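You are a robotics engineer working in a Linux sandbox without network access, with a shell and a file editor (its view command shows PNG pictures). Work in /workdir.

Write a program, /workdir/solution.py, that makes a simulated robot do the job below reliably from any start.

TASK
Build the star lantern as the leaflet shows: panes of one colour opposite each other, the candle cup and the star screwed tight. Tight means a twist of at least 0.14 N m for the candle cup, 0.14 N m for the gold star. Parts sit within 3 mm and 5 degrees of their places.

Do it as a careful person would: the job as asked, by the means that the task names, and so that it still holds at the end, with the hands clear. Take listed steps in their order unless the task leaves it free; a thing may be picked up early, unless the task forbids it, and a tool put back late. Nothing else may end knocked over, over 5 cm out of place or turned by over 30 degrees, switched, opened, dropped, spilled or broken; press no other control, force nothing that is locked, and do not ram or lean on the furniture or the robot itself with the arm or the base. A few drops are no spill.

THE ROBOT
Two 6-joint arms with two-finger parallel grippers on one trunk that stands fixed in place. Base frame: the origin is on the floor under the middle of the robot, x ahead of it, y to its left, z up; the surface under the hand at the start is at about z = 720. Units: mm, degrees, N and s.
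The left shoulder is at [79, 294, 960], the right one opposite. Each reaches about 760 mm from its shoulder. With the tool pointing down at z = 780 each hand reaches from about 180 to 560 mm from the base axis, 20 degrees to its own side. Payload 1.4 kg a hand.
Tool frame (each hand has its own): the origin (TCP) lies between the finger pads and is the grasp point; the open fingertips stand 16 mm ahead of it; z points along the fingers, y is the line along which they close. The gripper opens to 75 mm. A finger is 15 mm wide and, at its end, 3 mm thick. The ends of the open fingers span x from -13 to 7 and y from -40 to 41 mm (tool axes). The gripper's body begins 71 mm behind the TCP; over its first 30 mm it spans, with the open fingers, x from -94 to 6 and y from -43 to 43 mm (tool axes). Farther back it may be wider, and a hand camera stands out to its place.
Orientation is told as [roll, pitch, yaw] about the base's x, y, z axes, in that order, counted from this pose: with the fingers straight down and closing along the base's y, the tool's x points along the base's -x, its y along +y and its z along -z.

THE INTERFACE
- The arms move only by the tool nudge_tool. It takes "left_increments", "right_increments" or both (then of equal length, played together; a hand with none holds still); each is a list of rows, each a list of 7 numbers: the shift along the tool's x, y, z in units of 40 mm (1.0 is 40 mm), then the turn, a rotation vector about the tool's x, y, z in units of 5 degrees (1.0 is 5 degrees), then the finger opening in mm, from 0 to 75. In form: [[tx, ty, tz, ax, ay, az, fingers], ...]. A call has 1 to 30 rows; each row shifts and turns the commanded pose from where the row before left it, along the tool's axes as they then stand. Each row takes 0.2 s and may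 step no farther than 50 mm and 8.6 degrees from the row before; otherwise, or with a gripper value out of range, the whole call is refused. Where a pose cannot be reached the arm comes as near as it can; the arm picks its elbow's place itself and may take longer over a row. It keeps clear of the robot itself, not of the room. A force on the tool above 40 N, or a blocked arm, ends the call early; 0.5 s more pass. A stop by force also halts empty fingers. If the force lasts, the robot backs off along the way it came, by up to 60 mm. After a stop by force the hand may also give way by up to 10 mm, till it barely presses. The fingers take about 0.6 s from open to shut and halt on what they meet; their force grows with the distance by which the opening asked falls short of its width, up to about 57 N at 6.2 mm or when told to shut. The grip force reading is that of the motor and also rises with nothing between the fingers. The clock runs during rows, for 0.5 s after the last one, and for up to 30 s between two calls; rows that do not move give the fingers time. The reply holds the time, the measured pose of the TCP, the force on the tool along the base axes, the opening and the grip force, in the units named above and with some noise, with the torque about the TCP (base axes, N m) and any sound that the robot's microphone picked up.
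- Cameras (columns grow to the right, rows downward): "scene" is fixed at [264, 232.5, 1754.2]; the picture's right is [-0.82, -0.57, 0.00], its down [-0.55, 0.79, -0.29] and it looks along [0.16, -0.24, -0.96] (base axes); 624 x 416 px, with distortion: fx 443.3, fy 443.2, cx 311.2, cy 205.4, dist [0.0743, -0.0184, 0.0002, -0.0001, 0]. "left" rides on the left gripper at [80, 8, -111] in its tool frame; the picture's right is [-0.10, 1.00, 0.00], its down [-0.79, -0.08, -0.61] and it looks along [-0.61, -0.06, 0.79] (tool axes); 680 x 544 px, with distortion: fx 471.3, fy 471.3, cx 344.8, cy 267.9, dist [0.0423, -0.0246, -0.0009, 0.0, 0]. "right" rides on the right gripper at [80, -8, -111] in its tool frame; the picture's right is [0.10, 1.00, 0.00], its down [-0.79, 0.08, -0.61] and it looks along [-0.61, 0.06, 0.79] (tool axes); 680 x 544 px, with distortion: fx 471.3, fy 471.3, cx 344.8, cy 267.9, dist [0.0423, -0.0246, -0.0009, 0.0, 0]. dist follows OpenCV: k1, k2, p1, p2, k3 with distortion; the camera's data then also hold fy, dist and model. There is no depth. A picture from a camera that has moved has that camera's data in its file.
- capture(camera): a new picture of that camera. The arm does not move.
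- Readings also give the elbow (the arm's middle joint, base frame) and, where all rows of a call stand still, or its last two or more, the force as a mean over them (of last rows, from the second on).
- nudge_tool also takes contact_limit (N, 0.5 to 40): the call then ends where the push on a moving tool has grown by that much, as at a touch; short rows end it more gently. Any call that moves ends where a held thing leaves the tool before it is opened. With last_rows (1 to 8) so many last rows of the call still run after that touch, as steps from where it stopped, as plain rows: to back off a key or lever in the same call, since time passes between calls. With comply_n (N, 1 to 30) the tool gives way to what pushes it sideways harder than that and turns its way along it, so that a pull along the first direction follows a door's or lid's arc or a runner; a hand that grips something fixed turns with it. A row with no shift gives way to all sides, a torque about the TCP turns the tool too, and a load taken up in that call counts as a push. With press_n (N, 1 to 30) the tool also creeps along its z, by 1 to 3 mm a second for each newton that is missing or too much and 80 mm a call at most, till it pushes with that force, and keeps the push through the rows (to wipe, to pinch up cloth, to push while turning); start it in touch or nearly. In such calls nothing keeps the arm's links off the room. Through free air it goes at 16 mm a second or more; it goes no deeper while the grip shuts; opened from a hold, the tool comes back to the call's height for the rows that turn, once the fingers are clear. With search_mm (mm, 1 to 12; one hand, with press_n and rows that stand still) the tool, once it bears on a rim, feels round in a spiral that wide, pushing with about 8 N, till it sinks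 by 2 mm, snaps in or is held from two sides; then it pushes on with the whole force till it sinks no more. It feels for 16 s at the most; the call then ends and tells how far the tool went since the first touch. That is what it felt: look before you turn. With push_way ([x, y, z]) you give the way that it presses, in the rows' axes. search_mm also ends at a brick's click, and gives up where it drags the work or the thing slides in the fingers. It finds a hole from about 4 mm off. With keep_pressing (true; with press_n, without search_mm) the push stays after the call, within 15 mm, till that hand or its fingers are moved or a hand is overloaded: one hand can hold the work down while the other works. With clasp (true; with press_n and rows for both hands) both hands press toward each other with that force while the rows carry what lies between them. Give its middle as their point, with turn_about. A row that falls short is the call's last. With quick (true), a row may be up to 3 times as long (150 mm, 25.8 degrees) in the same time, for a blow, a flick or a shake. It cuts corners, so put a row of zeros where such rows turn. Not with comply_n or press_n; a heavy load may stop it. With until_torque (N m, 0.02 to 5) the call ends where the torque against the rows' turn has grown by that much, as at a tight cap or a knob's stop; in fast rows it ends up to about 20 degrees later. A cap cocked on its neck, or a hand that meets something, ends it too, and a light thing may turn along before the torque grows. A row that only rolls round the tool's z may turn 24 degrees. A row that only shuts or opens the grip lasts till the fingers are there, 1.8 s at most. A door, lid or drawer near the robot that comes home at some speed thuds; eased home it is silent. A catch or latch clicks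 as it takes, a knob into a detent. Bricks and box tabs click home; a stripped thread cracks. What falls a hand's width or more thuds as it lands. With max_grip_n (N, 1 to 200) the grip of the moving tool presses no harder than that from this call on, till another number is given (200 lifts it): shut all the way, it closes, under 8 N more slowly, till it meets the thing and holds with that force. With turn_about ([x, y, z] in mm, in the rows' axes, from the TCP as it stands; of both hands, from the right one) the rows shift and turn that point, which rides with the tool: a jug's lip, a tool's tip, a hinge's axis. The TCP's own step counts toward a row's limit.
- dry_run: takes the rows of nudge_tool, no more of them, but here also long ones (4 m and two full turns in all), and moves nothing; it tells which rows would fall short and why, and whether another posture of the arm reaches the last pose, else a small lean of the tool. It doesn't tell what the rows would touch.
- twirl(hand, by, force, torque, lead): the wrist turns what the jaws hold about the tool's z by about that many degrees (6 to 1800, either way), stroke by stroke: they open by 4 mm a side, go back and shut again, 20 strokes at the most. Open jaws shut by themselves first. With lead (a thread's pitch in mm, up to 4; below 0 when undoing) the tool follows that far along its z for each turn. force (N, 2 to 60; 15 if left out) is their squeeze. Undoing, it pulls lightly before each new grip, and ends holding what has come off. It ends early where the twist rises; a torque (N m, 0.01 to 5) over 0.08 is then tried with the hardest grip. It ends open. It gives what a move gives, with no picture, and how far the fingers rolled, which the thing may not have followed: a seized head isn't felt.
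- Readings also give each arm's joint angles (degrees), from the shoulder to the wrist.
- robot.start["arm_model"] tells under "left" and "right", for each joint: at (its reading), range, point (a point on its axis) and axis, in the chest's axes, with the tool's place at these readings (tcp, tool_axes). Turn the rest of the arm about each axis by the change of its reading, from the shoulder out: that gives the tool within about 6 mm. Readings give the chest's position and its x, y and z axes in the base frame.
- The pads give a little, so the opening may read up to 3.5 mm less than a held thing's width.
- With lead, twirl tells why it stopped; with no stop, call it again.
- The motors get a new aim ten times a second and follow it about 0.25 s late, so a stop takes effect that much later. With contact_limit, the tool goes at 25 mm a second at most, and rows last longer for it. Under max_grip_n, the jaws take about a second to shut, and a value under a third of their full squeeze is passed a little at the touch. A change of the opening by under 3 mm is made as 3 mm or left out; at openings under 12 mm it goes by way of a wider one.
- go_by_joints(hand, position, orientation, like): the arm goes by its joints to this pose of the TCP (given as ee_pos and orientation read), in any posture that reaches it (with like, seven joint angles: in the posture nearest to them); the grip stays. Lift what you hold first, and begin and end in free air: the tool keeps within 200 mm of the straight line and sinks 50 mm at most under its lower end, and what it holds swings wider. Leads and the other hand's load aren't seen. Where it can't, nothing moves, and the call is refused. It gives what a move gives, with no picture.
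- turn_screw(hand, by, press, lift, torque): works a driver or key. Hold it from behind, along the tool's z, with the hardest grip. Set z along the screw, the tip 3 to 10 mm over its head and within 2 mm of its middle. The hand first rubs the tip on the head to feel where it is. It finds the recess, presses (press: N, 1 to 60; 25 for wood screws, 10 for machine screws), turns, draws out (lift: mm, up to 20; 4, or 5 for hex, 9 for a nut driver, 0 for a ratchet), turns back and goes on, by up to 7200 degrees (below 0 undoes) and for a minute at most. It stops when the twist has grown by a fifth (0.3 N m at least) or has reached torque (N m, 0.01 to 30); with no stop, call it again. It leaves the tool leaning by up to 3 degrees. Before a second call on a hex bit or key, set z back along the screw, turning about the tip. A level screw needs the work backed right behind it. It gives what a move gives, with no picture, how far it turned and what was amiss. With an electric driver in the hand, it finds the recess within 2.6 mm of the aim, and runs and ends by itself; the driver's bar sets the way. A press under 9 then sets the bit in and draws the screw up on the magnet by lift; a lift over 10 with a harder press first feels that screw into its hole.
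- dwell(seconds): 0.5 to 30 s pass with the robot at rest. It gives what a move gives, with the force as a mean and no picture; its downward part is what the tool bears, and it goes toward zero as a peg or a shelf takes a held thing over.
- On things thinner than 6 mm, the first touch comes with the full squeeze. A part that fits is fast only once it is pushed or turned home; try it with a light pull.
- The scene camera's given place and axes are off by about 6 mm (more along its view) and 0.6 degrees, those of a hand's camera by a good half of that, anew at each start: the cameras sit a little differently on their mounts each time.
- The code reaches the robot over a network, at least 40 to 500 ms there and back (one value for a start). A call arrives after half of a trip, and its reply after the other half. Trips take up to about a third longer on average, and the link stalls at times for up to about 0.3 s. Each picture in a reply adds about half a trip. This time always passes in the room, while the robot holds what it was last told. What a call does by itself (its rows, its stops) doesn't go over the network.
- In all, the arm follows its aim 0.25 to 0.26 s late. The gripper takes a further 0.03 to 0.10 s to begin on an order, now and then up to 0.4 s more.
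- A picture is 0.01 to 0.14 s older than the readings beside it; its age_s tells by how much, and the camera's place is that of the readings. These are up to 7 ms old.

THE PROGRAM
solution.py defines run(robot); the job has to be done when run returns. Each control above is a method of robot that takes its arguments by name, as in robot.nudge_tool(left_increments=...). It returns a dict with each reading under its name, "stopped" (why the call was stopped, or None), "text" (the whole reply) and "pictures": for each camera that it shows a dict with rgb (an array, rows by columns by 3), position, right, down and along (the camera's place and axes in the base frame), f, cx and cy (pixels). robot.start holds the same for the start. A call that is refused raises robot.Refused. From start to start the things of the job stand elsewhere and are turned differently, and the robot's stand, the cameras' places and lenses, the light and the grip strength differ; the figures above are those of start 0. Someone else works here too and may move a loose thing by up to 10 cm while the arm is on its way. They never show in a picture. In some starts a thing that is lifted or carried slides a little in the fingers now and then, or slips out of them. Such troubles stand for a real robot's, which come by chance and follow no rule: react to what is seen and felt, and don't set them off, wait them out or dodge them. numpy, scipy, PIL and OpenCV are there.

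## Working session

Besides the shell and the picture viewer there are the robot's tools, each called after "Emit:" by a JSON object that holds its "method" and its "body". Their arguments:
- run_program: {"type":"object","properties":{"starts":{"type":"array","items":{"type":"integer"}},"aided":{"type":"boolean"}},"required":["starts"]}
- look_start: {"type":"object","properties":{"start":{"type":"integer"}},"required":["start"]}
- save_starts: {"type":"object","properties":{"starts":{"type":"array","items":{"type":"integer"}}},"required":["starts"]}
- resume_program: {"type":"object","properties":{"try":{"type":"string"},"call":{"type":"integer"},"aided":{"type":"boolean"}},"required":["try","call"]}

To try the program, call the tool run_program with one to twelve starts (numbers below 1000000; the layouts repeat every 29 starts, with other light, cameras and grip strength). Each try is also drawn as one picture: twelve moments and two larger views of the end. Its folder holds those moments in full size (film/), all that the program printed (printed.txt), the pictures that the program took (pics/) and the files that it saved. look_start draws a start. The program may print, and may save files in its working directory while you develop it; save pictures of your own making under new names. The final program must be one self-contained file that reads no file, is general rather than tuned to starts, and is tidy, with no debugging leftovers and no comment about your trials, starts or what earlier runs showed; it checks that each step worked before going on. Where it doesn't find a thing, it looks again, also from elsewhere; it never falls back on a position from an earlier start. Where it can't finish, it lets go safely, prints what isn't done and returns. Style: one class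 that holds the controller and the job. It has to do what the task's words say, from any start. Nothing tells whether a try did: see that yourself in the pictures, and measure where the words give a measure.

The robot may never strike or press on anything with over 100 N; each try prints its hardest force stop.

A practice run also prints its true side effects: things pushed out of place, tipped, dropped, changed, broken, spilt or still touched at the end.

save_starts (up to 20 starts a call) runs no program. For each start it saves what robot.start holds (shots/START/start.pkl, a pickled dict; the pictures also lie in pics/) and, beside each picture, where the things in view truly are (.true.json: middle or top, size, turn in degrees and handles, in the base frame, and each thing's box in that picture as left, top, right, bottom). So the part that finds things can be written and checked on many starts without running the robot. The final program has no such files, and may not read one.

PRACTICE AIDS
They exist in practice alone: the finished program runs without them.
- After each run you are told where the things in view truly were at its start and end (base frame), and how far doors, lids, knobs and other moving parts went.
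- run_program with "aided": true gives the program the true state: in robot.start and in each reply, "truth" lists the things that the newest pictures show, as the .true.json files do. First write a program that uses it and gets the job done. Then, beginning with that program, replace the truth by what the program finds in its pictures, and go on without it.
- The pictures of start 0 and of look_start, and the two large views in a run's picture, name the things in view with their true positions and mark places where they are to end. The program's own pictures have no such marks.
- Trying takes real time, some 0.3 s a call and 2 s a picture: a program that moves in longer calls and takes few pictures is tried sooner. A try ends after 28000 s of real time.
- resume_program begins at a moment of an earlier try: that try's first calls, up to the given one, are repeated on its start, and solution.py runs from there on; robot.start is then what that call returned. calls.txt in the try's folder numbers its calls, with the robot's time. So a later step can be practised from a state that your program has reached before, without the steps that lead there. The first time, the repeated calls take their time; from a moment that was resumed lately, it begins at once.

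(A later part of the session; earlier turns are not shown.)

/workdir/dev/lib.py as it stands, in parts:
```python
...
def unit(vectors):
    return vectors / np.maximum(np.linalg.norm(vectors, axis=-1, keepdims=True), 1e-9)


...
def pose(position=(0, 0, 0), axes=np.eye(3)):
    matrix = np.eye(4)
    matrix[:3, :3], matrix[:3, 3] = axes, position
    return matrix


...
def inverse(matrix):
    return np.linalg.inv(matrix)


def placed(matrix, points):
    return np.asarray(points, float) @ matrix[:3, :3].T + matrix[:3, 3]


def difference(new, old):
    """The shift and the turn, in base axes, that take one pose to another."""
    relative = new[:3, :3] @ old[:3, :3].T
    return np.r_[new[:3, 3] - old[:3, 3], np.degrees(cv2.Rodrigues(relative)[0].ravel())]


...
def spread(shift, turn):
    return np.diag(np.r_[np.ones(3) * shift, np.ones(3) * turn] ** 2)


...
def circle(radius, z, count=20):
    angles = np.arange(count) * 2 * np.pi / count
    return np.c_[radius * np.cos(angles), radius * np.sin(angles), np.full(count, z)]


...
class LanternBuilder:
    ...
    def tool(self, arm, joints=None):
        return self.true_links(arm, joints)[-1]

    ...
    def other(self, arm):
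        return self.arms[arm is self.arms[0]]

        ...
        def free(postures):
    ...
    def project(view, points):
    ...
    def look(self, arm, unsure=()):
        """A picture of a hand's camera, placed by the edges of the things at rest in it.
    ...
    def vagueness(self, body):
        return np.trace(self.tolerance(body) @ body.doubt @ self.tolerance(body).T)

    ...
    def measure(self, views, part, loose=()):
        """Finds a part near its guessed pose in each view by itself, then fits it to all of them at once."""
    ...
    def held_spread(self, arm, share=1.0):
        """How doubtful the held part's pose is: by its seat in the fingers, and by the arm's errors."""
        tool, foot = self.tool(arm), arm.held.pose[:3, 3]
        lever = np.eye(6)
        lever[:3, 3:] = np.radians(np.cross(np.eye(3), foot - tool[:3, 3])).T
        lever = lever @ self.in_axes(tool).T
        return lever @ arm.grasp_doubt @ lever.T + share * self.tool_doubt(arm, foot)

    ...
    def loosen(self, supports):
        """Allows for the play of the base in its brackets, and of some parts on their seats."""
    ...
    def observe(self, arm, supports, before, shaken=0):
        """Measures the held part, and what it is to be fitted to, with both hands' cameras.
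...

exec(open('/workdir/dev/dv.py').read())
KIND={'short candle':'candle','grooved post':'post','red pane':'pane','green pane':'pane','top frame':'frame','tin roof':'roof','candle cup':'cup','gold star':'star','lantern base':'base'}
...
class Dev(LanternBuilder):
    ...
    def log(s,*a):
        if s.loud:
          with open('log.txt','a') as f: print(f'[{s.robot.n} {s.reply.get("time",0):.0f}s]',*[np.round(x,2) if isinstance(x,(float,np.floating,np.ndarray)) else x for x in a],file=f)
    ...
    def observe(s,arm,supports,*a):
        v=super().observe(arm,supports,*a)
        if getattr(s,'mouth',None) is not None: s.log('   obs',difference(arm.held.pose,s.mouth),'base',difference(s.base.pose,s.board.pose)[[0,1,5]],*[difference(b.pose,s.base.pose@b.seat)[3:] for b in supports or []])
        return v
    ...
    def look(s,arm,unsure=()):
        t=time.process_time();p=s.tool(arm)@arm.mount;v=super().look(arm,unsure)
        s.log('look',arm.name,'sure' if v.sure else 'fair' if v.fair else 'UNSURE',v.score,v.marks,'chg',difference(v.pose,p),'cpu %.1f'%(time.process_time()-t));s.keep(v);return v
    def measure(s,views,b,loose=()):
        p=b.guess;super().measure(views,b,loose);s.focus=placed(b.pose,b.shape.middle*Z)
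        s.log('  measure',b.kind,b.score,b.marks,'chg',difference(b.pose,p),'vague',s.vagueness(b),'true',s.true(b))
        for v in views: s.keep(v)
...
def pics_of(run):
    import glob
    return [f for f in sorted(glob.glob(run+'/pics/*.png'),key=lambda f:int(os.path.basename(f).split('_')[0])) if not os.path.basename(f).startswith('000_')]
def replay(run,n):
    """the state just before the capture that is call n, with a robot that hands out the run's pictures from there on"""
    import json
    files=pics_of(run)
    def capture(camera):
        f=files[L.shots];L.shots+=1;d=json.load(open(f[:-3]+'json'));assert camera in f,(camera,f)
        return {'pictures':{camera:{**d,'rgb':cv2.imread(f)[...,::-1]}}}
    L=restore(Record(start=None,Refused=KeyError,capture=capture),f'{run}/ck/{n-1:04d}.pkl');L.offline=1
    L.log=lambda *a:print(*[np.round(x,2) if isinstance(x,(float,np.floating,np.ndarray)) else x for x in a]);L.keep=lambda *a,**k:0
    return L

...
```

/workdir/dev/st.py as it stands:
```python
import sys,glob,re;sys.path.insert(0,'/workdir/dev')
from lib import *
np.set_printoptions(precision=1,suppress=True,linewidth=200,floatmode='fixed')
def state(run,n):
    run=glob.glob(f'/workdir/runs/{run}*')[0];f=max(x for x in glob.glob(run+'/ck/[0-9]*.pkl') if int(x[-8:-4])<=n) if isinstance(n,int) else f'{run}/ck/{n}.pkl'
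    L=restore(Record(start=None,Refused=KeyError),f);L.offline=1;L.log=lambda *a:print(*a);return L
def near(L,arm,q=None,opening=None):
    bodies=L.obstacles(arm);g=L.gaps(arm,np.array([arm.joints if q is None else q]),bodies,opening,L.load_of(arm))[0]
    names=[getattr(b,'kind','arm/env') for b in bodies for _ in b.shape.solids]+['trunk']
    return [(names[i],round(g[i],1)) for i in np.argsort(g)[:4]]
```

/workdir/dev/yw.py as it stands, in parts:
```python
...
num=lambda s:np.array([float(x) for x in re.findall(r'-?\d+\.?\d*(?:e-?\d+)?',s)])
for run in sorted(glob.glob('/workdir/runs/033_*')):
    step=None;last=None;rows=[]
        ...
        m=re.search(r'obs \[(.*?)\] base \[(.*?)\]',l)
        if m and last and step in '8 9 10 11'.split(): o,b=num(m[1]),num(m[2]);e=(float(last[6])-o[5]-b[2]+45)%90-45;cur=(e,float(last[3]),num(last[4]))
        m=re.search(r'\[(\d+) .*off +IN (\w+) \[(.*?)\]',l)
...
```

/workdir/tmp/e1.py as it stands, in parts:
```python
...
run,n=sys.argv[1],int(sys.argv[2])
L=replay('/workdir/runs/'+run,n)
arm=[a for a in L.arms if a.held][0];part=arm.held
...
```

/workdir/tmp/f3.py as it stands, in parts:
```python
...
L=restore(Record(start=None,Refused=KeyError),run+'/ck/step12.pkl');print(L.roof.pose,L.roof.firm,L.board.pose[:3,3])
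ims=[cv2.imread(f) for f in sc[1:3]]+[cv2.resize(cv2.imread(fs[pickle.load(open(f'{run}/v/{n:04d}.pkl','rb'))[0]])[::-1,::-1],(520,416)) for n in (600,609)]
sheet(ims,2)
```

View /workdir/tmp/m.png

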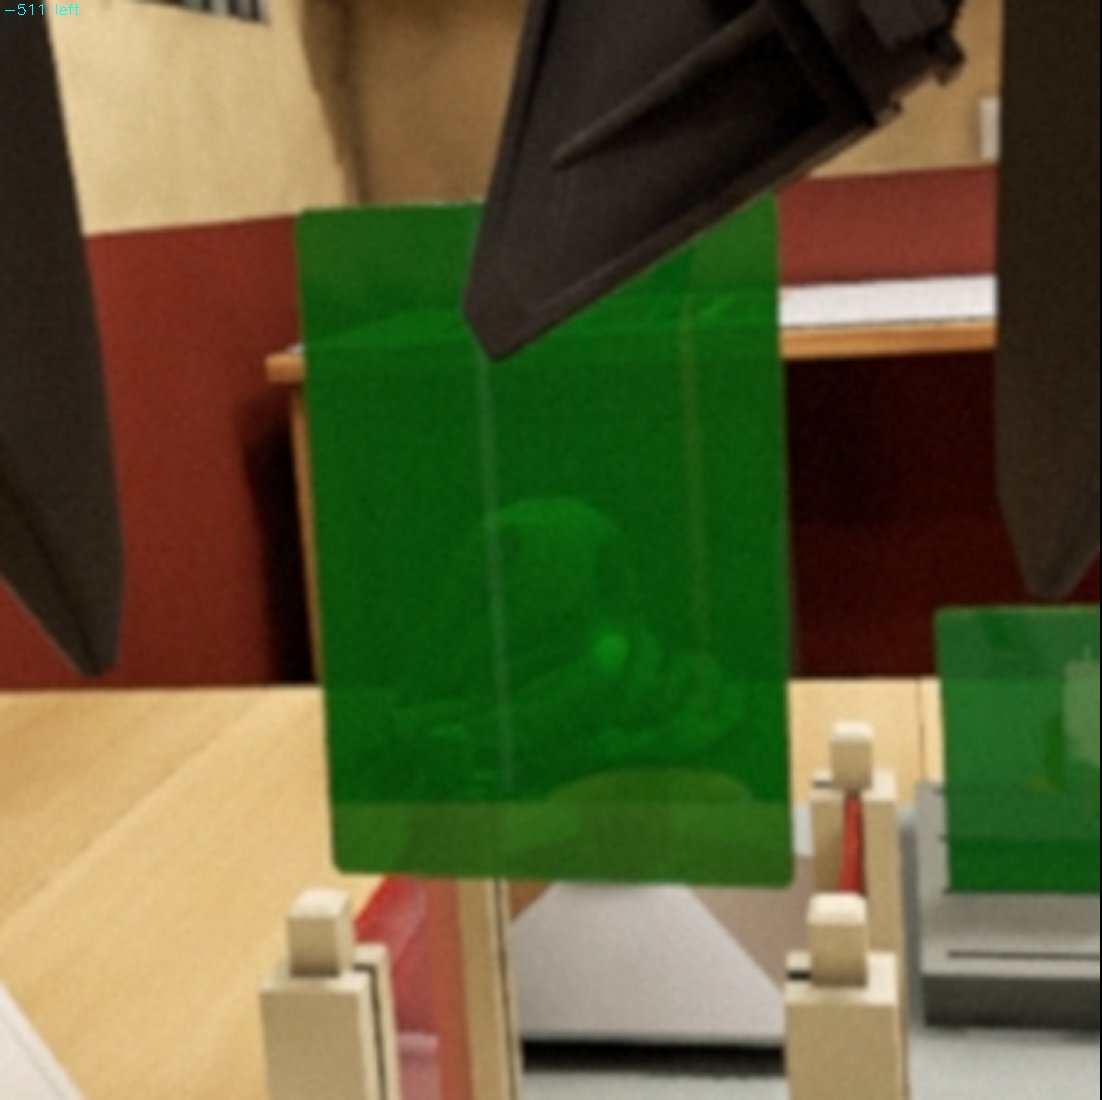

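```bash
cd /workdir; cat > tmp/e2.py <<'E'
import sys;sys.path.insert(0,'/workdir/dev')
from lib import *
np.set_printoptions(precision=2,suppress=True,linewidth=200,sign=' ',floatmode='fixed')
run,n=sys.argv[1],int(sys.argv[2])
L=replay('/workdir/runs/'+run,n)
arm=[a for a in L.arms if a.held][0];part=arm.held
p0=part.pose
om,osv,of=L.match,L.solve,L.fit
depth=[0]
def match(view,bodies,item,*a,**k):
    depth[0]+=1;r=om(view,bodies,item,*a,**k);depth[0]-=1
    if item is part: print('match',view.name,round(r,2),part.marks,difference(part.pose,p0),'sd',np.sqrt(part.doubt.diagonal()))
    return r
def solve(m,free,*a,**k):
    osv(m,free,*a,**k)
    if not depth[0]: print('   solve',a,difference(part.pose,p0),'sd',np.sqrt(part.doubt.diagonal()),'own',difference(free[1].pose,free[1].guess))
L.match,L.solve=match,solve
print('prior',np.sqrt(L.held_spread(arm).diagonal()))
posts=[p for p in L.posts if np.linalg.norm((p.pose-part.pose)[:2,3])<65]
L.observe(arm,posts,None)
E
python tmp/e2.py 033_start58 511; python tmp/e2.py 033_start58 522;  grep -E "look left|measure pane" runs/033_start59/log.txt | awk -F'[][ ]' '$2>=335 && $2<=400' | sed -E 's/ +/ /g; s/\[ /[/g; s/ \]/]/g; s/ [0-9]+s\]/]/; s/ cpu.*//' | grep measure| cut -c1-170
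```

```text
prior [ 4.44  2.78  2.32  0.82  2.01  0.79]
look left sure 0.73 644 chg [-0.36 -0.20  0.64  0.03  0.08  0.07] cpu 0.4
look right UNSURE 0.0 0 chg [ 0.00  0.00  0.00  0.00  0.00  0.00] cpu 0.1
match left 0.76 157 [ 0.46 -0.50 -0.23 -0.33 -0.10  0.27] sd [ 0.19  0.56  0.19  0.45  0.14  0.47]
match right 0.84 91 [-1.05  3.45 -0.44  0.05 -0.38  3.41] sd [ 3.50  0.28  2.29  0.16  1.80  0.09]
   solve (12,) [ 0.23  0.07 -0.12 -0.05 -0.25  2.58] sd [ 0.59  1.19  0.62  0.37  0.34  0.31] own [ 1.13 -1.38 -0.16 -0.13 -0.16 -0.71]
   solve (4,) [ 0.30 -0.53 -0.29 -0.12 -0.27  2.57] sd [ 0.44  0.92  0.47  0.32  0.22  0.27] own [ 1.39 -1.65 -0.16 -0.16 -0.19 -0.81]
   solve (2,) [ 0.29 -0.70 -0.37 -0.14 -0.29  2.55] sd [ 0.38  0.80  0.39  0.30  0.18  0.26] own [ 1.48 -1.69 -0.17 -0.16 -0.20 -0.86]
   solve (1.4,) [ 0.30 -0.59 -0.31 -0.15 -0.28  2.58] sd [ 0.35  0.74  0.36  0.28  0.16  0.25] own [ 1.42 -1.61 -0.18 -0.16 -0.20 -0.84]
   solve (1,) [ 0.33 -0.56 -0.32 -0.17 -0.30  2.59] sd [ 0.34  0.71  0.33  0.28  0.15  0.25] own [ 1.39 -1.60 -0.19 -0.18 -0.20 -0.83]
   solve (0.8,) [ 0.36 -0.45 -0.30 -0.18 -0.33  2.63] sd [ 0.35  0.73  0.35  0.28  0.17  0.25] own [ 1.28 -1.58 -0.21 -0.19 -0.18 -0.79]
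  measure pane 0.78 248 chg [ 0.36 -0.45 -0.30 -0.18 -0.33  2.63] vague 3.34 true None
   obs [ 1.38  1.33 19.06  1.42 -1.55  2.37] base [-0.15  1.41 -0.11] [-0.07  0.08 -0.32] [-0.17  0.12 -0.44]
prior [ 4.44  2.79  2.31  0.82  2.01  0.79]
look left sure 0.73 637 chg [-0.35  0.01  0.25  0.02  0.06  0.03] cpu 0.4
look right UNSURE 0.0 0 chg [ 0.00  0.00  0.00  0.00  0.00  0.00] cpu 0.1
match left 0.68 155 [ 1.16 -0.32  0.63 -0.01 -0.19 -0.86] sd [ 0.21  0.69  0.25  0.48  0.17  0.52]
match right 0.85 96 [-2.49  5.16  0.31  0.18  0.11  2.46] sd [ 3.20  0.17  1.19  0.11  1.65  0.06]
   solve (12,) [ 0.87  0.02  0.69 -0.05 -0.18  1.52] sd [ 0.59  1.18  0.61  0.37  0.35  0.31] own [ 1.88 -2.66 -0.14 -0.28 -0.17 -0.83]
   solve (4,) [ 1.01 -0.63  0.53 -0.05 -0.25  1.41] sd [ 0.44  0.94  0.47  0.32  0.23  0.28] own [ 2.29 -2.90 -0.10 -0.25 -0.23 -1.02]
   solve (2,) [ 1.12 -1.05  0.40 -0.10 -0.34  1.37] sd [ 0.38  0.84  0.42  0.30  0.19  0.26] own [ 2.42 -3.12 -0.13 -0.29 -0.24 -1.08]
   solve (1.4,) [ 1.22 -1.09  0.37 -0.12 -0.39  1.40] sd [ 0.36  0.81  0.39  0.30  0.18  0.26] own [ 2.36 -3.15 -0.15 -0.31 -0.23 -1.06]
   solve (1,) [ 1.26 -0.98  0.39 -0.14 -0.42  1.45] sd [ 0.34  0.79  0.37  0.29  0.16  0.25] own [ 2.28 -3.12 -0.17 -0.33 -0.22 -1.02]
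   solve (0.8,) [ 1.26 -0.66  0.52 -0.12 -0.45  1.51] sd [ 0.35  0.84  0.39  0.30  0.17  0.26] own [ 2.14 -2.99 -0.16 -0.31 -0.20 -0.96]
  measure pane 0.69 245 chg [ 1.26 -0.66  0.52 -0.12 -0.45  1.51] vague 4.21 true None
   obs [ 1.19  0.46 17.17  1.08 -1.51  1.73] base [-0.21  1.49 -0.04] [-0.10  0.12 -0.16] [-0.18  0.11 -0.45]
[341] measure pane 0.72 279 chg [0.24 0.92 -0.74 -0.87 -0.06 1.7] vague 1.78 true [-1.5 -1.3 0.5] t22 y90.0
[347] measure pane 0.72 277 chg [-0.02 0.59 -0.05 0.01 -0.06 0.23] vague 1.88 true [-0.9 -0.1 1.] t22 y88.0
[351] measure pane 0.83 257 chg [0.09 0.07 -0.02 -0.12 -0.16 0.09] vague 1.47 true [-1. -0.3 0.4] t22 y88.0
[356] measure pane 0.82 256 chg [-0.14 0.08 -0.35 -0.16 -0.05 0.2] vague 1.36 true [-1.1 -0.5 0.5] t21 y87.0
[367] measure pane 0.83 256 chg [-0.08 0.16 -0.05 -0.14 -0.09 0.12] vague 1.47 true [-1. -0.2 0.5] t22 y87.0
[370] measure pane 0.82 256 chg [0.19 0.05 0.64 0.01 -0.07 0.] vague 1.53 true [-0.9 -0.2 0.8] t21 y87.0
[376] measure pane 0.81 257 chg [-0.59 0.72 -0.07 -0.11 0.03 0.23] vague 1.5 true [-1. 0. 0.7] t21 y88.0
[388] measure pane 0.79 250 chg [0.51 -1.06 0.24 -0.04 -0.04 0.09] vague 1.59 true [-0.7 -0.4 0.7] t20 y86.0
[398] measure pane 0.83 255 chg [0.84 0.09 0.22 0.06 -0.13 -0.02] vague 1.59 true [-1.2 0.1 1.] t21 y87.0
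```

```bash
cd /workdir; grep -B1 -h "TOOK pane" runs/03[23]_*/log.txt | grep grasp | sed -E 's/ +/ /g; s/\[ /[/g; s/ \]/]/g; s/.*grasp//' | awk '{printf "%s |", $0; if (NR%3==0) print ""}' | cut -c1-200
```

```text
 0.76 89 chg [1.08 0.81 1.61 -0.52 -1.1 0.04] w 1.9 | 0.78 85 chg [0.33 0.26 0.52 0.09 -0.82 0.16] w 1.9 | 0.8 83 chg [-0.02 0.19 0.63 0.17 -1.01 0.16] w 1.9 |
 0.79 87 chg [1.25 0.21 -1.02 0.13 0.07 0.16] w 1.9 | 0.78 85 chg [0.89 -0.39 -2.56 -0.01 0.81 -0.09] w 2.0 | 0.69 88 chg [1.41 0.03 -1.95 -0.27 0.32 -0.2] w 2.0 |
 0.82 82 chg [0.55 0.02 2.27 -0.04 -1.2 0.13] w 2.0 | 0.86 79 chg [-0.12 -0.3 -1.02 -0.01 -0.1 -0.09] w 2.0 | 0.8 96 chg [0.82 -0.04 0.01 -0.05 -0.47 -0.03] w 2.0 |
 0.85 94 chg [0.49 -0.01 -0.66 0.01 0.1 0.02] w 2.0 | 0.71 94 chg [1.16 0.21 -3.96 0.05 1.85 0.17] w 2.0 | 0.78 91 chg [1.5 0.23 -0.92 0.13 -0.16 0.15] w 2.0 |
 0.83 88 chg [0.27 -0.58 -1.02 -0.03 0.52 -0.21] w 1.9 | 0.79 84 chg [-0.25 -0.4 2.39 -0.04 -1.26 -0.18] w 1.9 | 0.82 93 chg [0.71 -0.47 0.58 -0.05 -0.55 -0.11] w 1.9 |
 0.65 82 chg [-0. -0.36 1.37 0.03 -0.77 -0.21] w 1.9 | 0.72 93 chg [0.38 0.05 -0.81 0.09 -0.12 0.07] w 2.0 | 0.78 94 chg [0.64 0.15 0.78 -0.06 -0.62 0.05] w 2.0 |
 0.86 91 chg [0.26 0.09 0.35 0.01 -0.26 0.06] w 2.0 | 0.83 90 chg [1.42 0.26 1.2 -0.01 -0.26 0.11] w 2.0 | 0.79 105 chg [-0.27 -0.13 1.5 -0.06 -0.79 -0.16] w 2.1 |
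 0.82 101 chg [0.03 -0.18 -0.05 -0.08 -0.2 -0.17] w 2.1 | 0.77 91 chg [0.77 0.08 -1.67 0.1 0.26 0.1] w 2.0 | 0.75 91 chg [0.85 0.32 1.56 0.06 -1.08 0.21] w 2.0 |
 0.85 89 chg [0.75 0.3 0.47 0.05 -0.75 0.21] w 2.0 | 0.87 90 chg [2.47 0.02 -2.56 0.11 1.1 0.07] w 2.0 | 0.72 95 chg [0.95 0.25 -2.6 -0.97 0.51 -0.55] w 2.3 |
 0.85 98 chg [0.15 -0.3 -0.31 -0.12 -0.14 -0.19] w 2.3 | 0.79 95 chg [0.9 -0.32 1.03 -0.19 -0.67 -0.18] w 1.9 | 0.79 96 chg [0.65 -0.38 -1.53 -0.07 0.15 -0.23] w 1.9 |
 0.77 94 chg [0.54 0.27 -0.95 0.1 -0.09 0.19] w 2.0 | 0.77 90 chg [0.68 0.27 -0.12 0.1 -0.55 0.17] w 2.0 | 0.86 86 chg [1.33 0.23 1.96 0.06 -0.92 0.14] w 2.0 |
 0.87 89 chg [0.87 -0.02 -2.07 0.14 1.07 0.09] w 2.0 | 0.77 101 chg [0.66 -0.03 -1.15 0.05 0.22 0.06] w 2.0 | 0.8 96 chg [0.41 -0.06 0.52 0. -0.78 0.04] w 2.0 |
 0.72 95 chg [-0.54 0.01 2.89 -0.03 -1.74 0.03] w 1.9 | 0.68 87 chg [0.45 -0.3 -1.27 0.05 0.17 -0.12] w 1.9 | 0.75 88 chg [-0.12 -0.21 0.6 -0.08 -0.5 -0.16] w 1.9 |
 0.75 94 chg [-0.15 -0.07 0.29 -0.09 -0.61 -0.03] w 1.9 | 0.77 92 chg [-0.01 0. -0.11 -0.07 -0.23 -0.17] w 1.9 | 0.67 97 chg [-0.49 0.17 1.05 0.16 -0.52 0.19] w 2.1 |
 0.8 94 chg [-0.56 -0.01 1.54 0.17 -0.78 0.07] w 2.1 | 0.7 99 chg [-0.74 -0.07 1.3 0.18 -1.12 0.12] w 2.2 | 0.77 95 chg [0.64 0.12 3.24 -0.06 -1.54 0.12] w 2.0 |
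 0.81 88 chg [0.61 0.45 -2.33 0.1 0.76 0.23] w 2.0 | 0.76 86 chg [0.19 0.06 0.18 0.09 -0.32 0.11] w 2.0 | 0.68 97 chg [0.01 0.06 0.01 0.05 -0.38 0.14] w 2.0 |
 0.81 88 chg [0.49 0.06 -1.82 -0.11 0.53 -0.04] w 2.2 | 0.83 91 chg [0.66 0.21 -2.52 0.25 0.9 0.16] w 1.9 | 0.76 97 chg [0.27 0.14 -0.59 0.2 -0.34 0.1] w 2.2 |
 0.81 88 chg [0.32 0.23 -1.21 0.01 0.35 -0.01] w 2.2 | 0.78 96 chg [-0.47 0.21 1.02 0.16 -0.77 0.12] w 2.2 | 0.76 97 chg [-0.06 0.04 0.85 -0.07 -0.71 0.07] w 2.0 |
 0.69 95 chg [0.15 -0.19 -0.32 0.01 -0.34 -0.06] w 2.0 | 0.74 97 chg [0.9 -0.07 -0.02 -0.15 -0.36 -0.08] w 2.0 | 0.78 98 chg [0.29 0.44 -0.43 -0.21 0.51 0.37] w 2.0 |
 0.8 94 chg [0.78 0.05 -1.14 -0.06 0.37 -0.07] w 2.0 | 0.81 94 chg [0.27 0.26 -0.41 0. 0.02 0.05] w 2.1 | 0.79 102 chg [-1.4 0.32 1.82 -0.01 -1.06 0.15] w 2.1 |
 0.8 95 chg [-0.41 0.29 0.13 0.02 -0.17 0.12] w 2.1 | 0.83 104 chg [-0.62 0.2 1.05 0.09 -0.56 0.06] w 2.1 | 0.81 97 chg [-1.53 0.55 1.57 -0.09 -1.45 0.19] w 2.1 |
 0.81 91 chg [0.25 -0.21 -0.66 -0.1 0.06 -0.14] w 2.1 | 0.84 95 chg [-0.03 -0.17 0.07 -0.07 -0.26 -0.17] w 2.1 | 0.79 90 chg [0.74 -0.44 -2.1 -0.09 0.61 -0.28] w 2.1 |
 0.81 91 chg [0.46 -0.3 -1.26 -0.09 0.28 -0.21] w 2.1 | 0.75 95 chg [0.1 -0.08 -0.16 -0.06 -0.41 -0.02] w 2.1 | 0.71 92 chg [0.65 0.43 -1.67 0.14 0.69 0.26] w 2.0 |
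 0.85 95 chg [-0.29 0.47 0.5 0.11 -0.34 0.17] w 2.0 | 0.72 92 chg [1.18 0.32 -4.76 0.17 1.65 0.16] w 2.0 | 0.68 92 chg [0.48 0.45 -1.34 0.21 0.51 0.25] w 2.0 |
 0.83 97 chg [0.47 0.46 -1.01 0.07 0.09 0.18] w 2.0 | 0.85 106 chg [0.45 -0. -0.74 0.01 0.14 0.02] w 2.1 | 0.71 100 chg [0.76 0.07 -1.67 -0.01 0.41 0.06] w 2.1 |
 0.84 103 chg [-0.51 -0.09 1.68 0.03 -1.1 -0.01] w 2.1 | 0.81 104 chg [0.13 -0.15 0.29 0.07 -0.73 -0.05] w 2.1 | 0.84 113 chg [-1.25 -0.18 0.97 0.05 -0.78 -0.12] w 2.1 |
```

```bash
cd /workdir; python - <<'E'
import sys;sys.path.insert(0,'dev')
from st import *
L=state('033_start58',510);print(list(L.reply));print([t for t in L.reply.get('truth',[]) if 'pane' in t['name']])
E
cat runs/034_start59/pics/637_left.json | head -c 600
```

```text
['stopped', 'text', 'time', 'left_ee_pos', 'left_orientation', 'left_wrist_force', 'left_wrist_torque', 'left_gripper_width', 'left_grip_force', 'left_joint angles', 'left_elbow', 'right_ee_pos', 'right_orientation', 'right_wrist_force', 'right_wrist_torque', 'right_gripper_width', 'right_grip_force', 'right_joint angles', 'right_elbow', "right joints allow a turn about the tool's z of", 'chest position', 'chest axes', 'truth']
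[{'name': 'red pane', 'centre': [609.0, 10.0, 811.0], 'size': [88.0, 3.0, 127.0], 'yaw': 90.0, 'tilt': 0, 'foot_top_z': [747.0, 874.0]}, {'name': 'green pane', 'centre': [440.0, -269.0, 793.0], 'size': [88.0, 3.0, 127.0], 'yaw': 0.0, 'tilt': 2, 'foot_top_z': [729.0, 856.0]}, {'name': 'red pane', 'centre': [509.0, 11.0, 811.0], 'size': [88.0, 3.0, 127.0], 'yaw': 90.0, 'tilt': 0, 'foot_top_z': [747.0, 874.0]}, {'name': 'green pane', 'centre': [559.0, 61.0, 957.0], 'size': [88.0, 3.0, 127.0], 'yaw': 0.0, 'tilt': 2, 'foot_top_z': [893.0, 1022.0]}]
{"position": [332.0, -22.5, 956.8], "right": [0.0538, 0.9955, 0.0791], "down": [-0.0832, -0.0744, 0.9937], "along": [0.9951, -0.06, 0.0789], "f": 471.3, "cx": 344.8, "cy": 267.9, "fy": 471.3, "dist": [0.0423, -0.0246, -0.0009, 0.0, 0], "model": "radial", "age_s": 0.036}
```

```bash
cd /workdir; cat > dev/ev.py <<'E'
# ev.py variant : pane observations replayed
import sys,re,glob,copy;sys.path.insert(0,'/workdir/dev')
from lib import *
np.set_printoptions(precision=2,suppress=True,linewidth=200,sign=' ',floatmode='fixed')
gamma=float(sys.argv[1]);out=[]
def nearest_edges(view,pixels,normals,width):
    steps=np.arange(-int(5*width)-5,int(5*width)+6)/2
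    tangents=normals[:,::-1]*[-1,1];profile=0
    if not hasattr(view,'lin'): view.lin=(view.image/255)**gamma*255
    lin=0
    for side in (-1.5,0,1.5):
        grid=((pixels+side*tangents)[:,None]+steps[:,None]*normals[:,None]).astype(np.float32)
        profile=profile+cv2.remap(view.image,grid,None,cv2.INTER_LINEAR,borderMode=cv2.BORDER_REPLICATE)/3
        lin=lin+cv2.remap(view.lin,grid,None,cv2.INTER_LINEAR,borderMode=cv2.BORDER_REPLICATE)/3
    slope0=np.linalg.norm(profile[:,4:]-profile[:,:-4],axis=2)
    slope=np.linalg.norm(lin[:,4:]-lin[:,:-4],axis=2)
    before,here,after=slope[:,:-2],slope[:,1:-1],slope[:,2:]
    contrast=slope0[:,1:-1]/(np.linalg.norm(profile[:,3:-3],axis=2)+60)*((here>before)&(here>=after))
    best=(np.minimum(contrast,0.2)*np.exp(-0.5*(steps[3:-3]/width)**2)).argmax(1)
    pick=np.arange(len(best)),best
    fraction=(before-after)[pick]/np.minimum((before-2*here+after)[pick],-1e-6)
    return steps[3:-3][best]+0.25*np.clip(fraction,-1,1),np.clip((contrast[pick]-0.015)/0.06,0,1)
if gamma!=1: Dev.nearest_edges=staticmethod(nearest_edges)
for run in sorted(glob.glob('/workdir/runs/033_*')):
    step=None;ns=[];prev=None;moved_=False
    for l in open(run+'/log.txt'):
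        if ' STEP ' in l: step=l.split('STEP')[1].split()[0]
        m=re.match(r'\[(\d+) .* line (\d+)',l)
        if m and step in '8 9 10 11'.split(): ns.append((int(m[1])-1,step))
    seen=[]
    for n,step in ns:
        if not os.path.exists(f'{run}/ck/{n-1:04d}.pkl'): continue
        L=replay(run,n);L.log=lambda *a:0
        arm=[a for a in L.arms if a.held][0];part=arm.held;w=L.other(arm)
        if any(np.abs(w.joints-q).max()<1 for q in seen): continue
        seen.append(w.joints)
        tr=[t for t in L.reply.get('truth',[]) if 'pane' in t['name'] and t['centre'][2]>900]
        if not tr: continue
        tr=tr[0];posts=[p for p in L.posts if np.linalg.norm((p.pose-part.pose)[:2,3])<65]
        views=[L.look(w),L.look(arm)];keep=[(b,b.pose) for b in L.things];vp=[v.pose for v in views];p0=part.pose
        eye=placed(inverse(p0),views[0].pose[:3,3])-(0,0,63);row=dict(run=run[-2:],n=n,step=step,phi=np.degrees(np.arctan2(abs(eye[1]),abs(eye[0]))),el=np.degrees(np.arctan2(eye[2],np.hypot(*eye[:2]))),d=np.linalg.norm(eye),own=(views[1].sure,views[1].fair,views[1].marks),ws=views[0].score)
        def err(p):
            mine=pose(L.B)@inverse(L.board.pose)@p;d=placed(mine,(0,0,63.5))-tr['centre'];a=unit(np.cross(Z,p[:3,0]))
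            return np.array([d@a,d@p[:3,0],d[2],(np.degrees(np.arctan2(mine[1,0],mine[0,0]))-tr['yaw']+45)%90-45])
        row['prior']=err(p0)
        for name,vs in (('both',views),('one',views[:1])):
            for b,p in keep: b.pose=p
            for v,p in zip(views,vp): v.pose=p
            part.guess,part.spread=p0,L.held_spread(arm)
            if name=='one': part.spread=part.spread+spread(0,(0,0,2))
            L.measure(vs,part,L.loosen(posts));row[name]=err(part.pose);row[name+'_s']=part.score;row[name+'_v']=L.vagueness(part)
        out.append(row);print(row['run'],n,step,'phi %.0f el %.0f d %.0f'%(row['phi'],row['el'],row['d']),'own',int(row['own'][0]),int(row['own'][1]),row['own'][2],'ws %.2f'%row['ws'],'P %.1f'%row['prior'][3],'both',row['both'][[0,1,3]],'one',row['one'][[0,1,3]],'s %.2f v %.1f'%(row['one_s'],row['one_v']),flush=True)
pickle.dump(out,open(f'/workdir/tmp/ev{sys.argv[1]}.pkl','wb'))
E
(python dev/ev.py 1 > tmp/ev1.txt 2>&1 &) ; python dev/ev.py 2.2 > tmp/ev2.txt 2>&1; sleep 5; cat tmp/ev1.txt | sed -E 's/ +/ /g; s/\[ /[/g'| cut -c1-150
```

```text
58 329 8 phi 38 el 13 d 250 own 0 0 0 ws 0.65 P -0.8 both [-2.49 -2.79 -0.64] one [-1.97 -2.34 -0.71] s 0.75 v 1.7
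58 344 8 phi 85 el 6 d 255 own 0 0 0 ws 0.58 P 0.0 both [-0.90 0.05 0.29] one [-0.58 0.13 0.23] s 0.83 v 5.1
58 442 9 phi 42 el 8 d 255 own 0 0 0 ws 0.69 P 0.5 both [-1.89 -1.11 0.26] one [-1.86 -1.11 0.16] s 0.73 v 1.7
58 453 9 phi 3 el 5 d 201 own 0 0 17 ws 0.64 P -0.3 both [-1.40 -1.65 -0.30] one [-1.22 -0.83 -0.38] s 0.76 v 14.8
58 504 10 phi 78 el 11 d 317 own 0 0 0 ws 0.70 P -0.4 both [-0.16 0.93 -0.38] one [-0.27 0.99 -0.27] s 0.74 v 6.1
58 531 10 phi 35 el 13 d 376 own 0 0 0 ws 0.68 P 4.3 both [4.65 -0.25 4.91] one [0.67 -0.04 -0.23] s 0.81 v 12.1
58 603 10 phi 50 el 25 d 425 own 0 0 0 ws 0.74 P 6.9 both [1.31 1.72 7.14] one [-1.33 -0.08 1.95] s 0.61 v 7.8
58 659 10 phi 78 el 11 d 313 own 0 0 0 ws 0.69 P 7.2 both [1.36 0.30 7.05] one [-0.17 0.06 1.16] s 0.74 v 5.0
58 671 10 phi 35 el 26 d 424 own 0 0 0 ws 0.74 P 6.9 both [3.23 3.68 7.12] one [0.33 0.89 0.05] s 0.88 v 14.4
58 965 10 phi 78 el 11 d 315 own 0 0 0 ws 0.67 P 4.5 both [2.75 -0.32 4.26] one [0.52 -0.61 0.15] s 0.79 v 5.0
58 1121 10 phi 88 el -3 d 267 own 0 0 0 ws 0.51 P 0.1 both [-0.64 0.07 0.12] one [-0.53 0.02 -0.13] s 0.83 v 9.2
58 1134 10 phi 34 el 27 d 421 own 0 0 0 ws 0.69 P -0.2 both [0.75 1.20 0.00] one [0.87 1.20 0.14] s 0.73 v 6.6
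59 332 8 phi 38 el 10 d 250 own 0 0 0 ws 0.48 P 0.6 both [-1.00 -0.49 0.48] one [-0.88 -0.46 0.50] s 0.81 v 2.7
59 350 8 phi 86 el 20 d 301 own 0 0 16 ws 0.61 P 2.4 both [-1.20 0.25 2.58] one [-1.71 0.47 0.94] s 0.83 v 5.1
59 436 8 phi 56 el 13 d 251 own 0 0 0 ws 0.64 P 2.6 both [-1.27 0.88 2.37] one [-1.66 0.13 -0.21] s 0.68 v 1.9
59 448 8 phi 23 el 6 d 256 own 0 0 12 ws 0.68 P 2.1 both [-0.59 1.06 2.44] one [0.04 -0.43 0.10] s 0.87 v 1.5
59 517 8 phi 38 el 9 d 255 own 0 0 9 ws 0.46 P 2.6 both [-0.40 1.06 2.06] one [5.68 5.74 2.37] s 0.75 v 2.7
59 527 8 phi 87 el 22 d 297 own 0 0 17 ws 0.61 P 2.0 both [-1.87 0.30 2.31] one [-2.10 0.54 0.74] s 0.80 v 4.5
60 444 8 phi 42 el 14 d 248 own 0 0 0 ws 0.66 P 0.1 both [0.34 -2.01 -0.27] one [0.10 -1.80 -0.28] s 0.74 v 1.7
60 460 8 phi 87 el 5 d 255 own 0 1 26 ws 0.50 P 0.4 both [-0.46 -0.68 0.30] one [-0.64 -0.61 -0.09] s 0.83 v 5.8
60 632 8 phi 42 el 14 d 250 own 0 0 0 ws 0.68 P -0.1 both [0.03 -2.09 -0.18] one [-0.13 -1.94 -0.23] s 0.76 v 1.6
60 725 9 phi 57 el 23 d 303 own 0 0 0 ws 0.73 P -0.5 both [-2.21 -0.01 -0.47] one [-2.56 -0.20 -0.77] s 0.67 v 2.9
60 738 9 phi 2 el -7 d 210 own 0 0 4 ws 0.58 P -0.2 both [-0.71 -0.82 0.01] one [-0.51 0.53 0.02] s 0.83 v 13.9
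60 817 10 phi 77 el 10 d 316 own 0 0 0 ws 0.71 P -0.4 both [-0.14 0.32 0.48] one [-0.54 0.44 0.19] s 0.82 v 6.1
60 825 10 phi 34 el 13 d 375 own 0 0 0 ws 0.68 P 1.6 both [0.65 -1.13 1.62] one [0.29 -0.76 1.61] s 0.67 v 5.5
60 886 10 phi 78 el 10 d 312 own 0 0 0 ws 0.71 P 1.3 both [-1.10 0.27 3.10] one [-1.72 0.64 0.77] s 0.81 v 5.9
60 973 10 phi 78 el 11 d 310 own 0 0 0 ws 0.71 P -0.4 both [-0.38 0.21 -0.51] one [-1.37 0.36 0.56] s 0.83 v 6.2
60 1078 10 phi 78 el 11 d 315 own 0 0 0 ws 0.75 P 2.5 both [0.53 -0.50 3.96] one [-0.59 -0.33 1.47] s 0.78 v 6.0
60 1093 10 phi 49 el 13 d 377 own 0 0 0 ws 0.74 P 4.2 both [1.67 0.89 4.35] one [0.27 0.51 1.92] s 0.65 v 7.2
61 366 8 phi 37 el 27 d 239 own 0 0 0 ws 0.77 P -0.3 both [-2.26 -1.67 -0.05] one [-1.23 -0.87 -0.25] s 0.76 v 2.0
61 381 8 phi 76 el 6 d 255 own 0 0 0 ws 0.72 P 0.5 both [-1.45 -0.34 0.89] one [-1.17 -0.33 0.92] s 0.88 v 3.7
61 470 9 phi 87 el 23 d 306 own 0 0 0 ws 0.66 P -0.4 both [-0.96 0.19 -0.02] one [-0.17 0.28 0.05] s 0.82 v 5.6
61 484 9 phi 3 el 5 d 200 own 0 0 0 ws 0.63 P -0.1 both [-0.56 -0.33 -0.21] one [-0.32 0.90 -0.25] s 0.88 v 15.3
61 573 10 phi 89 el -4 d 266 own 0 0 0 ws 0.52 P -0.2 both [-0.34 1.06 0.02] one [-0.51 1.43 -0.77] s 0.80 v 9.0
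61 589 10 phi 34 el 26 d 422 own 0 0 0 ws 0.58 P 0.5 both [0.64 1.08 0.66] one [0.62 1.37 0.99] s 0.81 v 8.8
61 650 11 phi 61 el 11 d 315 own 0 0 0 ws 0.73 P 0.2 both [0.23 -0.67 0.13] one [0.36 -0.76 0.08] s 0.72 v 3.1
61 662 11 phi 18 el 0 d 386 own 0 0 0 ws 0.71 P 0.1 both [1.90 1.32 2.40] one [0.93 -0.25 -0.08] s 0.89 v 7.7
62 381 8 phi 36 el 10 d 251 own 0 1 38 ws 0.71 P 0.1 both [-1.10 -1.01 -0.17] one [-0.65 -1.00 -0.67] s 0.81 v 1.7
62 394 8 phi 70 el 20 d 303 own 0 1 74 ws 0.78 P -0.0 both [-2.06 -0.68 -0.04] one [-1.55 -0.31 -1.20] s 0.79 v 3.2
62 524 9 phi 40 el 9 d 254 own 0 0 0 ws 0.70 P -0.4 both [-2.26 -1.32 -0.51] one [-1.87 -1.00 -0.54] s 0.76 v 1.7
62 538 9 phi 13 el 8 d 254 own 0 0 0 ws 0.77 P -0.4 both [-1.47 -1.04 -0.36] one [-1.19 -0.59 -0.46] s 0.85 v 2.2
62 591 10 phi 77 el -4 d 268 own 0 0 0 ws 0.78 P -0.1 both [-0.03 0.85 -0.13] one [-0.84 0.94 0.77] s 0.88 v 9.6
62 605 10 phi 19 el 14 d 434 own 0 0 0 ws 0.73 P 0.2 both [0.35 0.31 0.24] one [0.11 0.71 0.34] s 0.85 v 14.2
62 658 11 phi 48 el 10 d 316 own 0 0 0 ws 0.68 P -0.2 both [-0.57 0.34 -0.42] one [-0.77 0.47 -0.44] s 0.79 v 2.4
62 671 11 phi 18 el 1 d 383 own 0 0 0 ws 0.74 P -0.7 both [0.54 0.44 -0.67] one [0.57 0.17 -0.72] s 0.86 v 5.9
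67 339 8 phi 58 el 4 d 260 own 1 1 130 ws 0.43 P 0.3 both [-1.10 0.35 0.13] one [-0.92 1.01 -0.47] s 0.59 v 3.1
67 353 8 phi 25 el 12 d 251 own 1 1 144 ws 0.47 P 0.3 both [-0.21 -1.12 0.32] one [-0.48 -1.73 0.21] s 0.81 v 1.4
67 565 8 phi 71 el 6 d 256 own 1 1 144 ws 0.62 P 0.2 both [-1.62 -1.33 0.08] one [-1.97 -1.48 -0.16] s 0.79 v 2.4
67 643 9 phi 43 el 8 d 257 own 0 1 112 ws 0.63 P 0.3 both [0.83 2.53 0.02] one [-0.57 0.62 -0.87] s 0.62 v 2.0
67 667 9 phi 73 el 10 d 255 own 0 1 115 ws 0.71 P 0.4 both [-0.92 -0.64 0.43] one [-1.17 -0.59 0.80] s 0.84 v 2.6
67 782 10 phi 89 el -4 d 266 own 0 0 0 ws 0.59 P -0.3 both [0.90 -0.77 -0.28] one [0.58 -0.82 -0.11] s 0.80 v 8.7
67 793 10 phi 18 el 26 d 421 own 0 0 0 ws 0.71 P -0.4 both [0.09 0.25 -0.47] one [0.31 -0.80 -0.54] s 0.82 v 7.3
67 860 11 phi 48 el 10 d 316 own 0 0 0 ws 0.61 P 0.4 both [1.27 -1.40 0.72] one [-0.09 -0.25 1.29] s 0.62 v 2.8
67 871 11 phi 89 el -4 d 266 own 0 0 0 ws 0.58 P -0.3 both [0.79 -1.04 -0.15] one [0.94 -1.05 0.14] s 0.76 v 6.4
68 440 8 phi 29 el 18 d 244 own 1 1 144 ws 0.70 P -0.2 both [0.01 -0.79 -0.33] one [0.04 -0.75 -0.45] s 0.85 v 1.9
68 457 8 phi 86 el 39 d 349 own 1 1 175 ws 0.57 P 0.3 both [0.46 0.88 0.28] one [0.32 0.82 0.22] s 0.85 v 3.9
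68 527 9 phi 34 el 19 d 247 own 0 0 0 ws 0.65 P -0.4 both [-1.04 -0.12 -0.26] one [-1.28 -0.18 -0.27] s 0.85 v 1.3
68 537 9 phi 10 el -1 d 262 own 0 0 0 ws 0.78 P -0.3 both [-0.78 -2.35 -0.10] one [-0.49 -1.78 -0.41] s 0.84 v 5.5
68 593 10 phi 63 el 11 d 318 own 0 0 0 ws 0.77 P -0.2 both [0.54 -0.09 -0.13] one [0.25 -0.07 0.45] s 0.74 v 4.3
68 610 10 phi 18 el 2 d 444 own 0 0 0 ws 0.70 P -0.4 both [1.10 -0.09 -0.50] one [0.86 0.62 -0.48] s 0.79 v 14.6
68 671 11 phi 63 el 12 d 375 own 0 0 0 ws 0.65 P 0.1 both [-0.40 -0.04 0.35] one [-1.19 0.16 1.36] s 0.73 v 6.8
68 683 11 phi 19 el 2 d 444 own 0 0 0 ws 0.68 P 0.1 both [0.78 0.18 -0.16] one [0.81 0.37 -0.29] s 0.88 v 13.9
83 395 8 phi 49 el 23 d 241 own 0 1 73 ws 0.70 P 1.1 both [-0.62 0.10 0.34] one [-0.26 0.37 0.30] s 0.70 v 1.8
83 411 8 phi 19 el 10 d 251 own 0 1 110 ws 0.69 P 0.2 both [-0.32 0.62 0.30] one [-0.08 1.00 0.24] s 0.89 v 1.8
83 455 9 phi 38 el 26 d 241 own 0 0 0 ws 0.70 P -0.5 both [-1.47 -0.28 0.12] one [-1.26 -0.35 -0.27] s 0.78 v 1.4
83 471 9 phi 13 el -6 d 211 own 0 0 0 ws 0.69 P 0.2 both [0.48 1.86 0.23] one [-0.14 -1.07 -0.24] s 0.85 v 10.8
83 544 10 phi 62 el 10 d 318 own 0 0 0 ws 0.66 P 0.1 both [0.93 0.31 0.31] one [0.99 0.15 0.81] s 0.73 v 3.9
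83 561 10 phi 17 el 1 d 446 own 0 0 0 ws 0.70 P 0.1 both [0.78 -0.41 -0.07] one [0.71 0.28 -0.13] s 0.81 v 14.3
83 622 11 phi 62 el 10 d 315 own 0 0 0 ws 0.71 P 0.5 both [1.19 -0.64 0.53] one [1.01 -0.66 1.09] s 0.74 v 4.0
83 636 11 phi 17 el 14 d 434 own 0 0 0 ws 0.71 P 0.1 both [1.19 0.86 0.59] one [1.52 -0.19 -0.27] s 0.88 v 14.0
84 796 8 phi 36 el 13 d 248 own 0 1 86 ws 0.62 P 0.4 both [-1.13 -2.26 0.33] one [-1.66 -2.79 0.10] s 0.75 v 2.0
84 812 8 phi 69 el 24 d 299 own 0 1 117 ws 0.72 P 0.0 both [-1.63 -2.20 0.11] one [-2.36 -2.36 -0.08] s 0.72 v 3.2
86 615 8 phi 34 el 12 d 249 own 0 1 104 ws 0.72 P 0.6 both [-0.73 -0.45 0.41] one [-0.44 -0.47 0.18] s 0.79 v 1.7
86 631 8 phi 67 el 24 d 299 own 1 1 139 ws 0.74 P -0.4 both [-1.08 0.20 -0.38] one [-1.12 0.29 -1.01] s 0.74 v 2.8
86 783 8 phi 37 el 12 d 248 own 0 1 99 ws 0.58 P 2.3 both [1.36 3.14 2.43] one [-0.02 0.62 -0.02] s 0.80 v 1.5
```

```bash
cd /workdir; python - <<'E'
import pickle,numpy as np
np.set_printoptions(precision=2,suppress=True)
A,B=[pickle.load(open(f'tmp/ev{g}.pkl','rb')) for g in ('1','2.2')]
for R in (A,B):
    ok=[r for r in R if abs(r['prior'][3])<1]
    print(len(ok),'ws %.3f'%np.mean([r['ws'] for r in R]),'s %.3f'%np.mean([r['one_s'] for r in R]))
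    for st in (('8','9'),('10','11')):
      for k in ('prior','both','one'):
        e=np.array([r[k] for r in ok if r['step'] in st]);print('  ',st,k,'mean',e.mean(0),'sd',e.std(0))
E
```

```text
59 ws 0.665 s 0.785
   ('8', '9') prior mean [-1.54 -1.43  0.03  0.01] sd [1.74 1.56 1.16 0.36]
   ('8', '9') both mean [-0.97 -0.67  0.32  0.02] sd [0.84 1.14 0.6  0.33]
   ('8', '9') one mean [-0.94 -0.63  0.36 -0.19] sd [0.73 0.99 0.62 0.46]
   ('10', '11') prior mean [ 0.54  0.01  0.38 -0.07] sd [1.12 1.55 1.63 0.29]
   ('10', '11') both mean [0.45 0.18 0.36 0.11] sd [0.65 0.7  0.57 0.61]
   ('10', '11') one mean [0.21 0.19 0.3  0.16] sd [0.76 0.68 0.55 0.6 ]
59 ws 0.662 s 0.772
   ('8', '9') prior mean [-1.54 -1.43  0.02  0.01] sd [1.73 1.55 1.15 0.36]
   ('8', '9') both mean [-0.86 -0.64  0.28  0.01] sd [0.75 0.87 0.51 0.33]
   ('8', '9') one mean [-0.69 -0.39  0.34 -0.2 ] sd [0.66 0.76 0.5  0.45]
   ('10', '11') prior mean [ 0.54  0.01  0.38 -0.07] sd [1.12 1.55 1.63 0.29]
   ('10', '11') both mean [ 0.78 -0.52  0.6   0.07] sd [0.9  0.65 0.63 0.56]
   ('10', '11') one mean [0.51 0.   0.33 0.42] sd [0.89 0.57 0.53 0.65]
```

```bash
cd /workdir; cat > dev/zf.py <<'E'
# zf.py run:n,... : zoom on the held part's foot in the picture of call n (raw | overlay)
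import sys;sys.path.insert(0,'/workdir/dev')
from st import *
out=[];r=int(sys.argv[2]) if len(sys.argv)>2 else 100;ry=int(sys.argv[3]) if len(sys.argv)>3 else 36
for a in sys.argv[1].split(','):
    run,n=a.split(':');n=int(n);run=glob.glob(f'/workdir/runs/{run}*')[0]
    L=state(os.path.basename(run),n);arm=[a for a in L.arms if a.held][0];w=L.other(arm)
    shot,name,pts,_=pickle.load(open(f'{run}/v/{n:04d}.pkl','rb'));im=cv2.imread(pics_of(run)[shot])
    v=Record(pose=L.tool(w)@w.mount,**w.lens);c=L.project(v,arm.held.pose[:3,3]).astype(int)
    x0,y0=np.clip(c[0]-r,0,680-2*r),np.clip(c[1]-ry,0,544-2*ry);sc=680/(2*r)
    im=cv2.resize(im[y0:y0+2*ry,x0:x0+2*r],None,fx=sc,fy=sc,interpolation=cv2.INTER_CUBIC);o=im.copy()
    for u in (pts-(x0,y0)+0.5)*sc-0.5: cv2.circle(o,tuple((u*8).astype(int)),7,(255,0,255),-1,cv2.LINE_AA,3)
    row=np.ascontiguousarray(np.c_[im[::-1,::-1].transpose(2,0,1),o[::-1,::-1].transpose(2,0,1)].transpose(1,2,0));cv2.putText(row,a,(3,14),0,0.5,(255,0,0),1);out.append(row)
cv2.imwrite('/workdir/tmp/m.png',np.concatenate(out))
E
python dev/zf.py 033_start84:844,033_start84:847,033_start86:817,033_start86:957,033_start86:960
```

```text
(no output)
```

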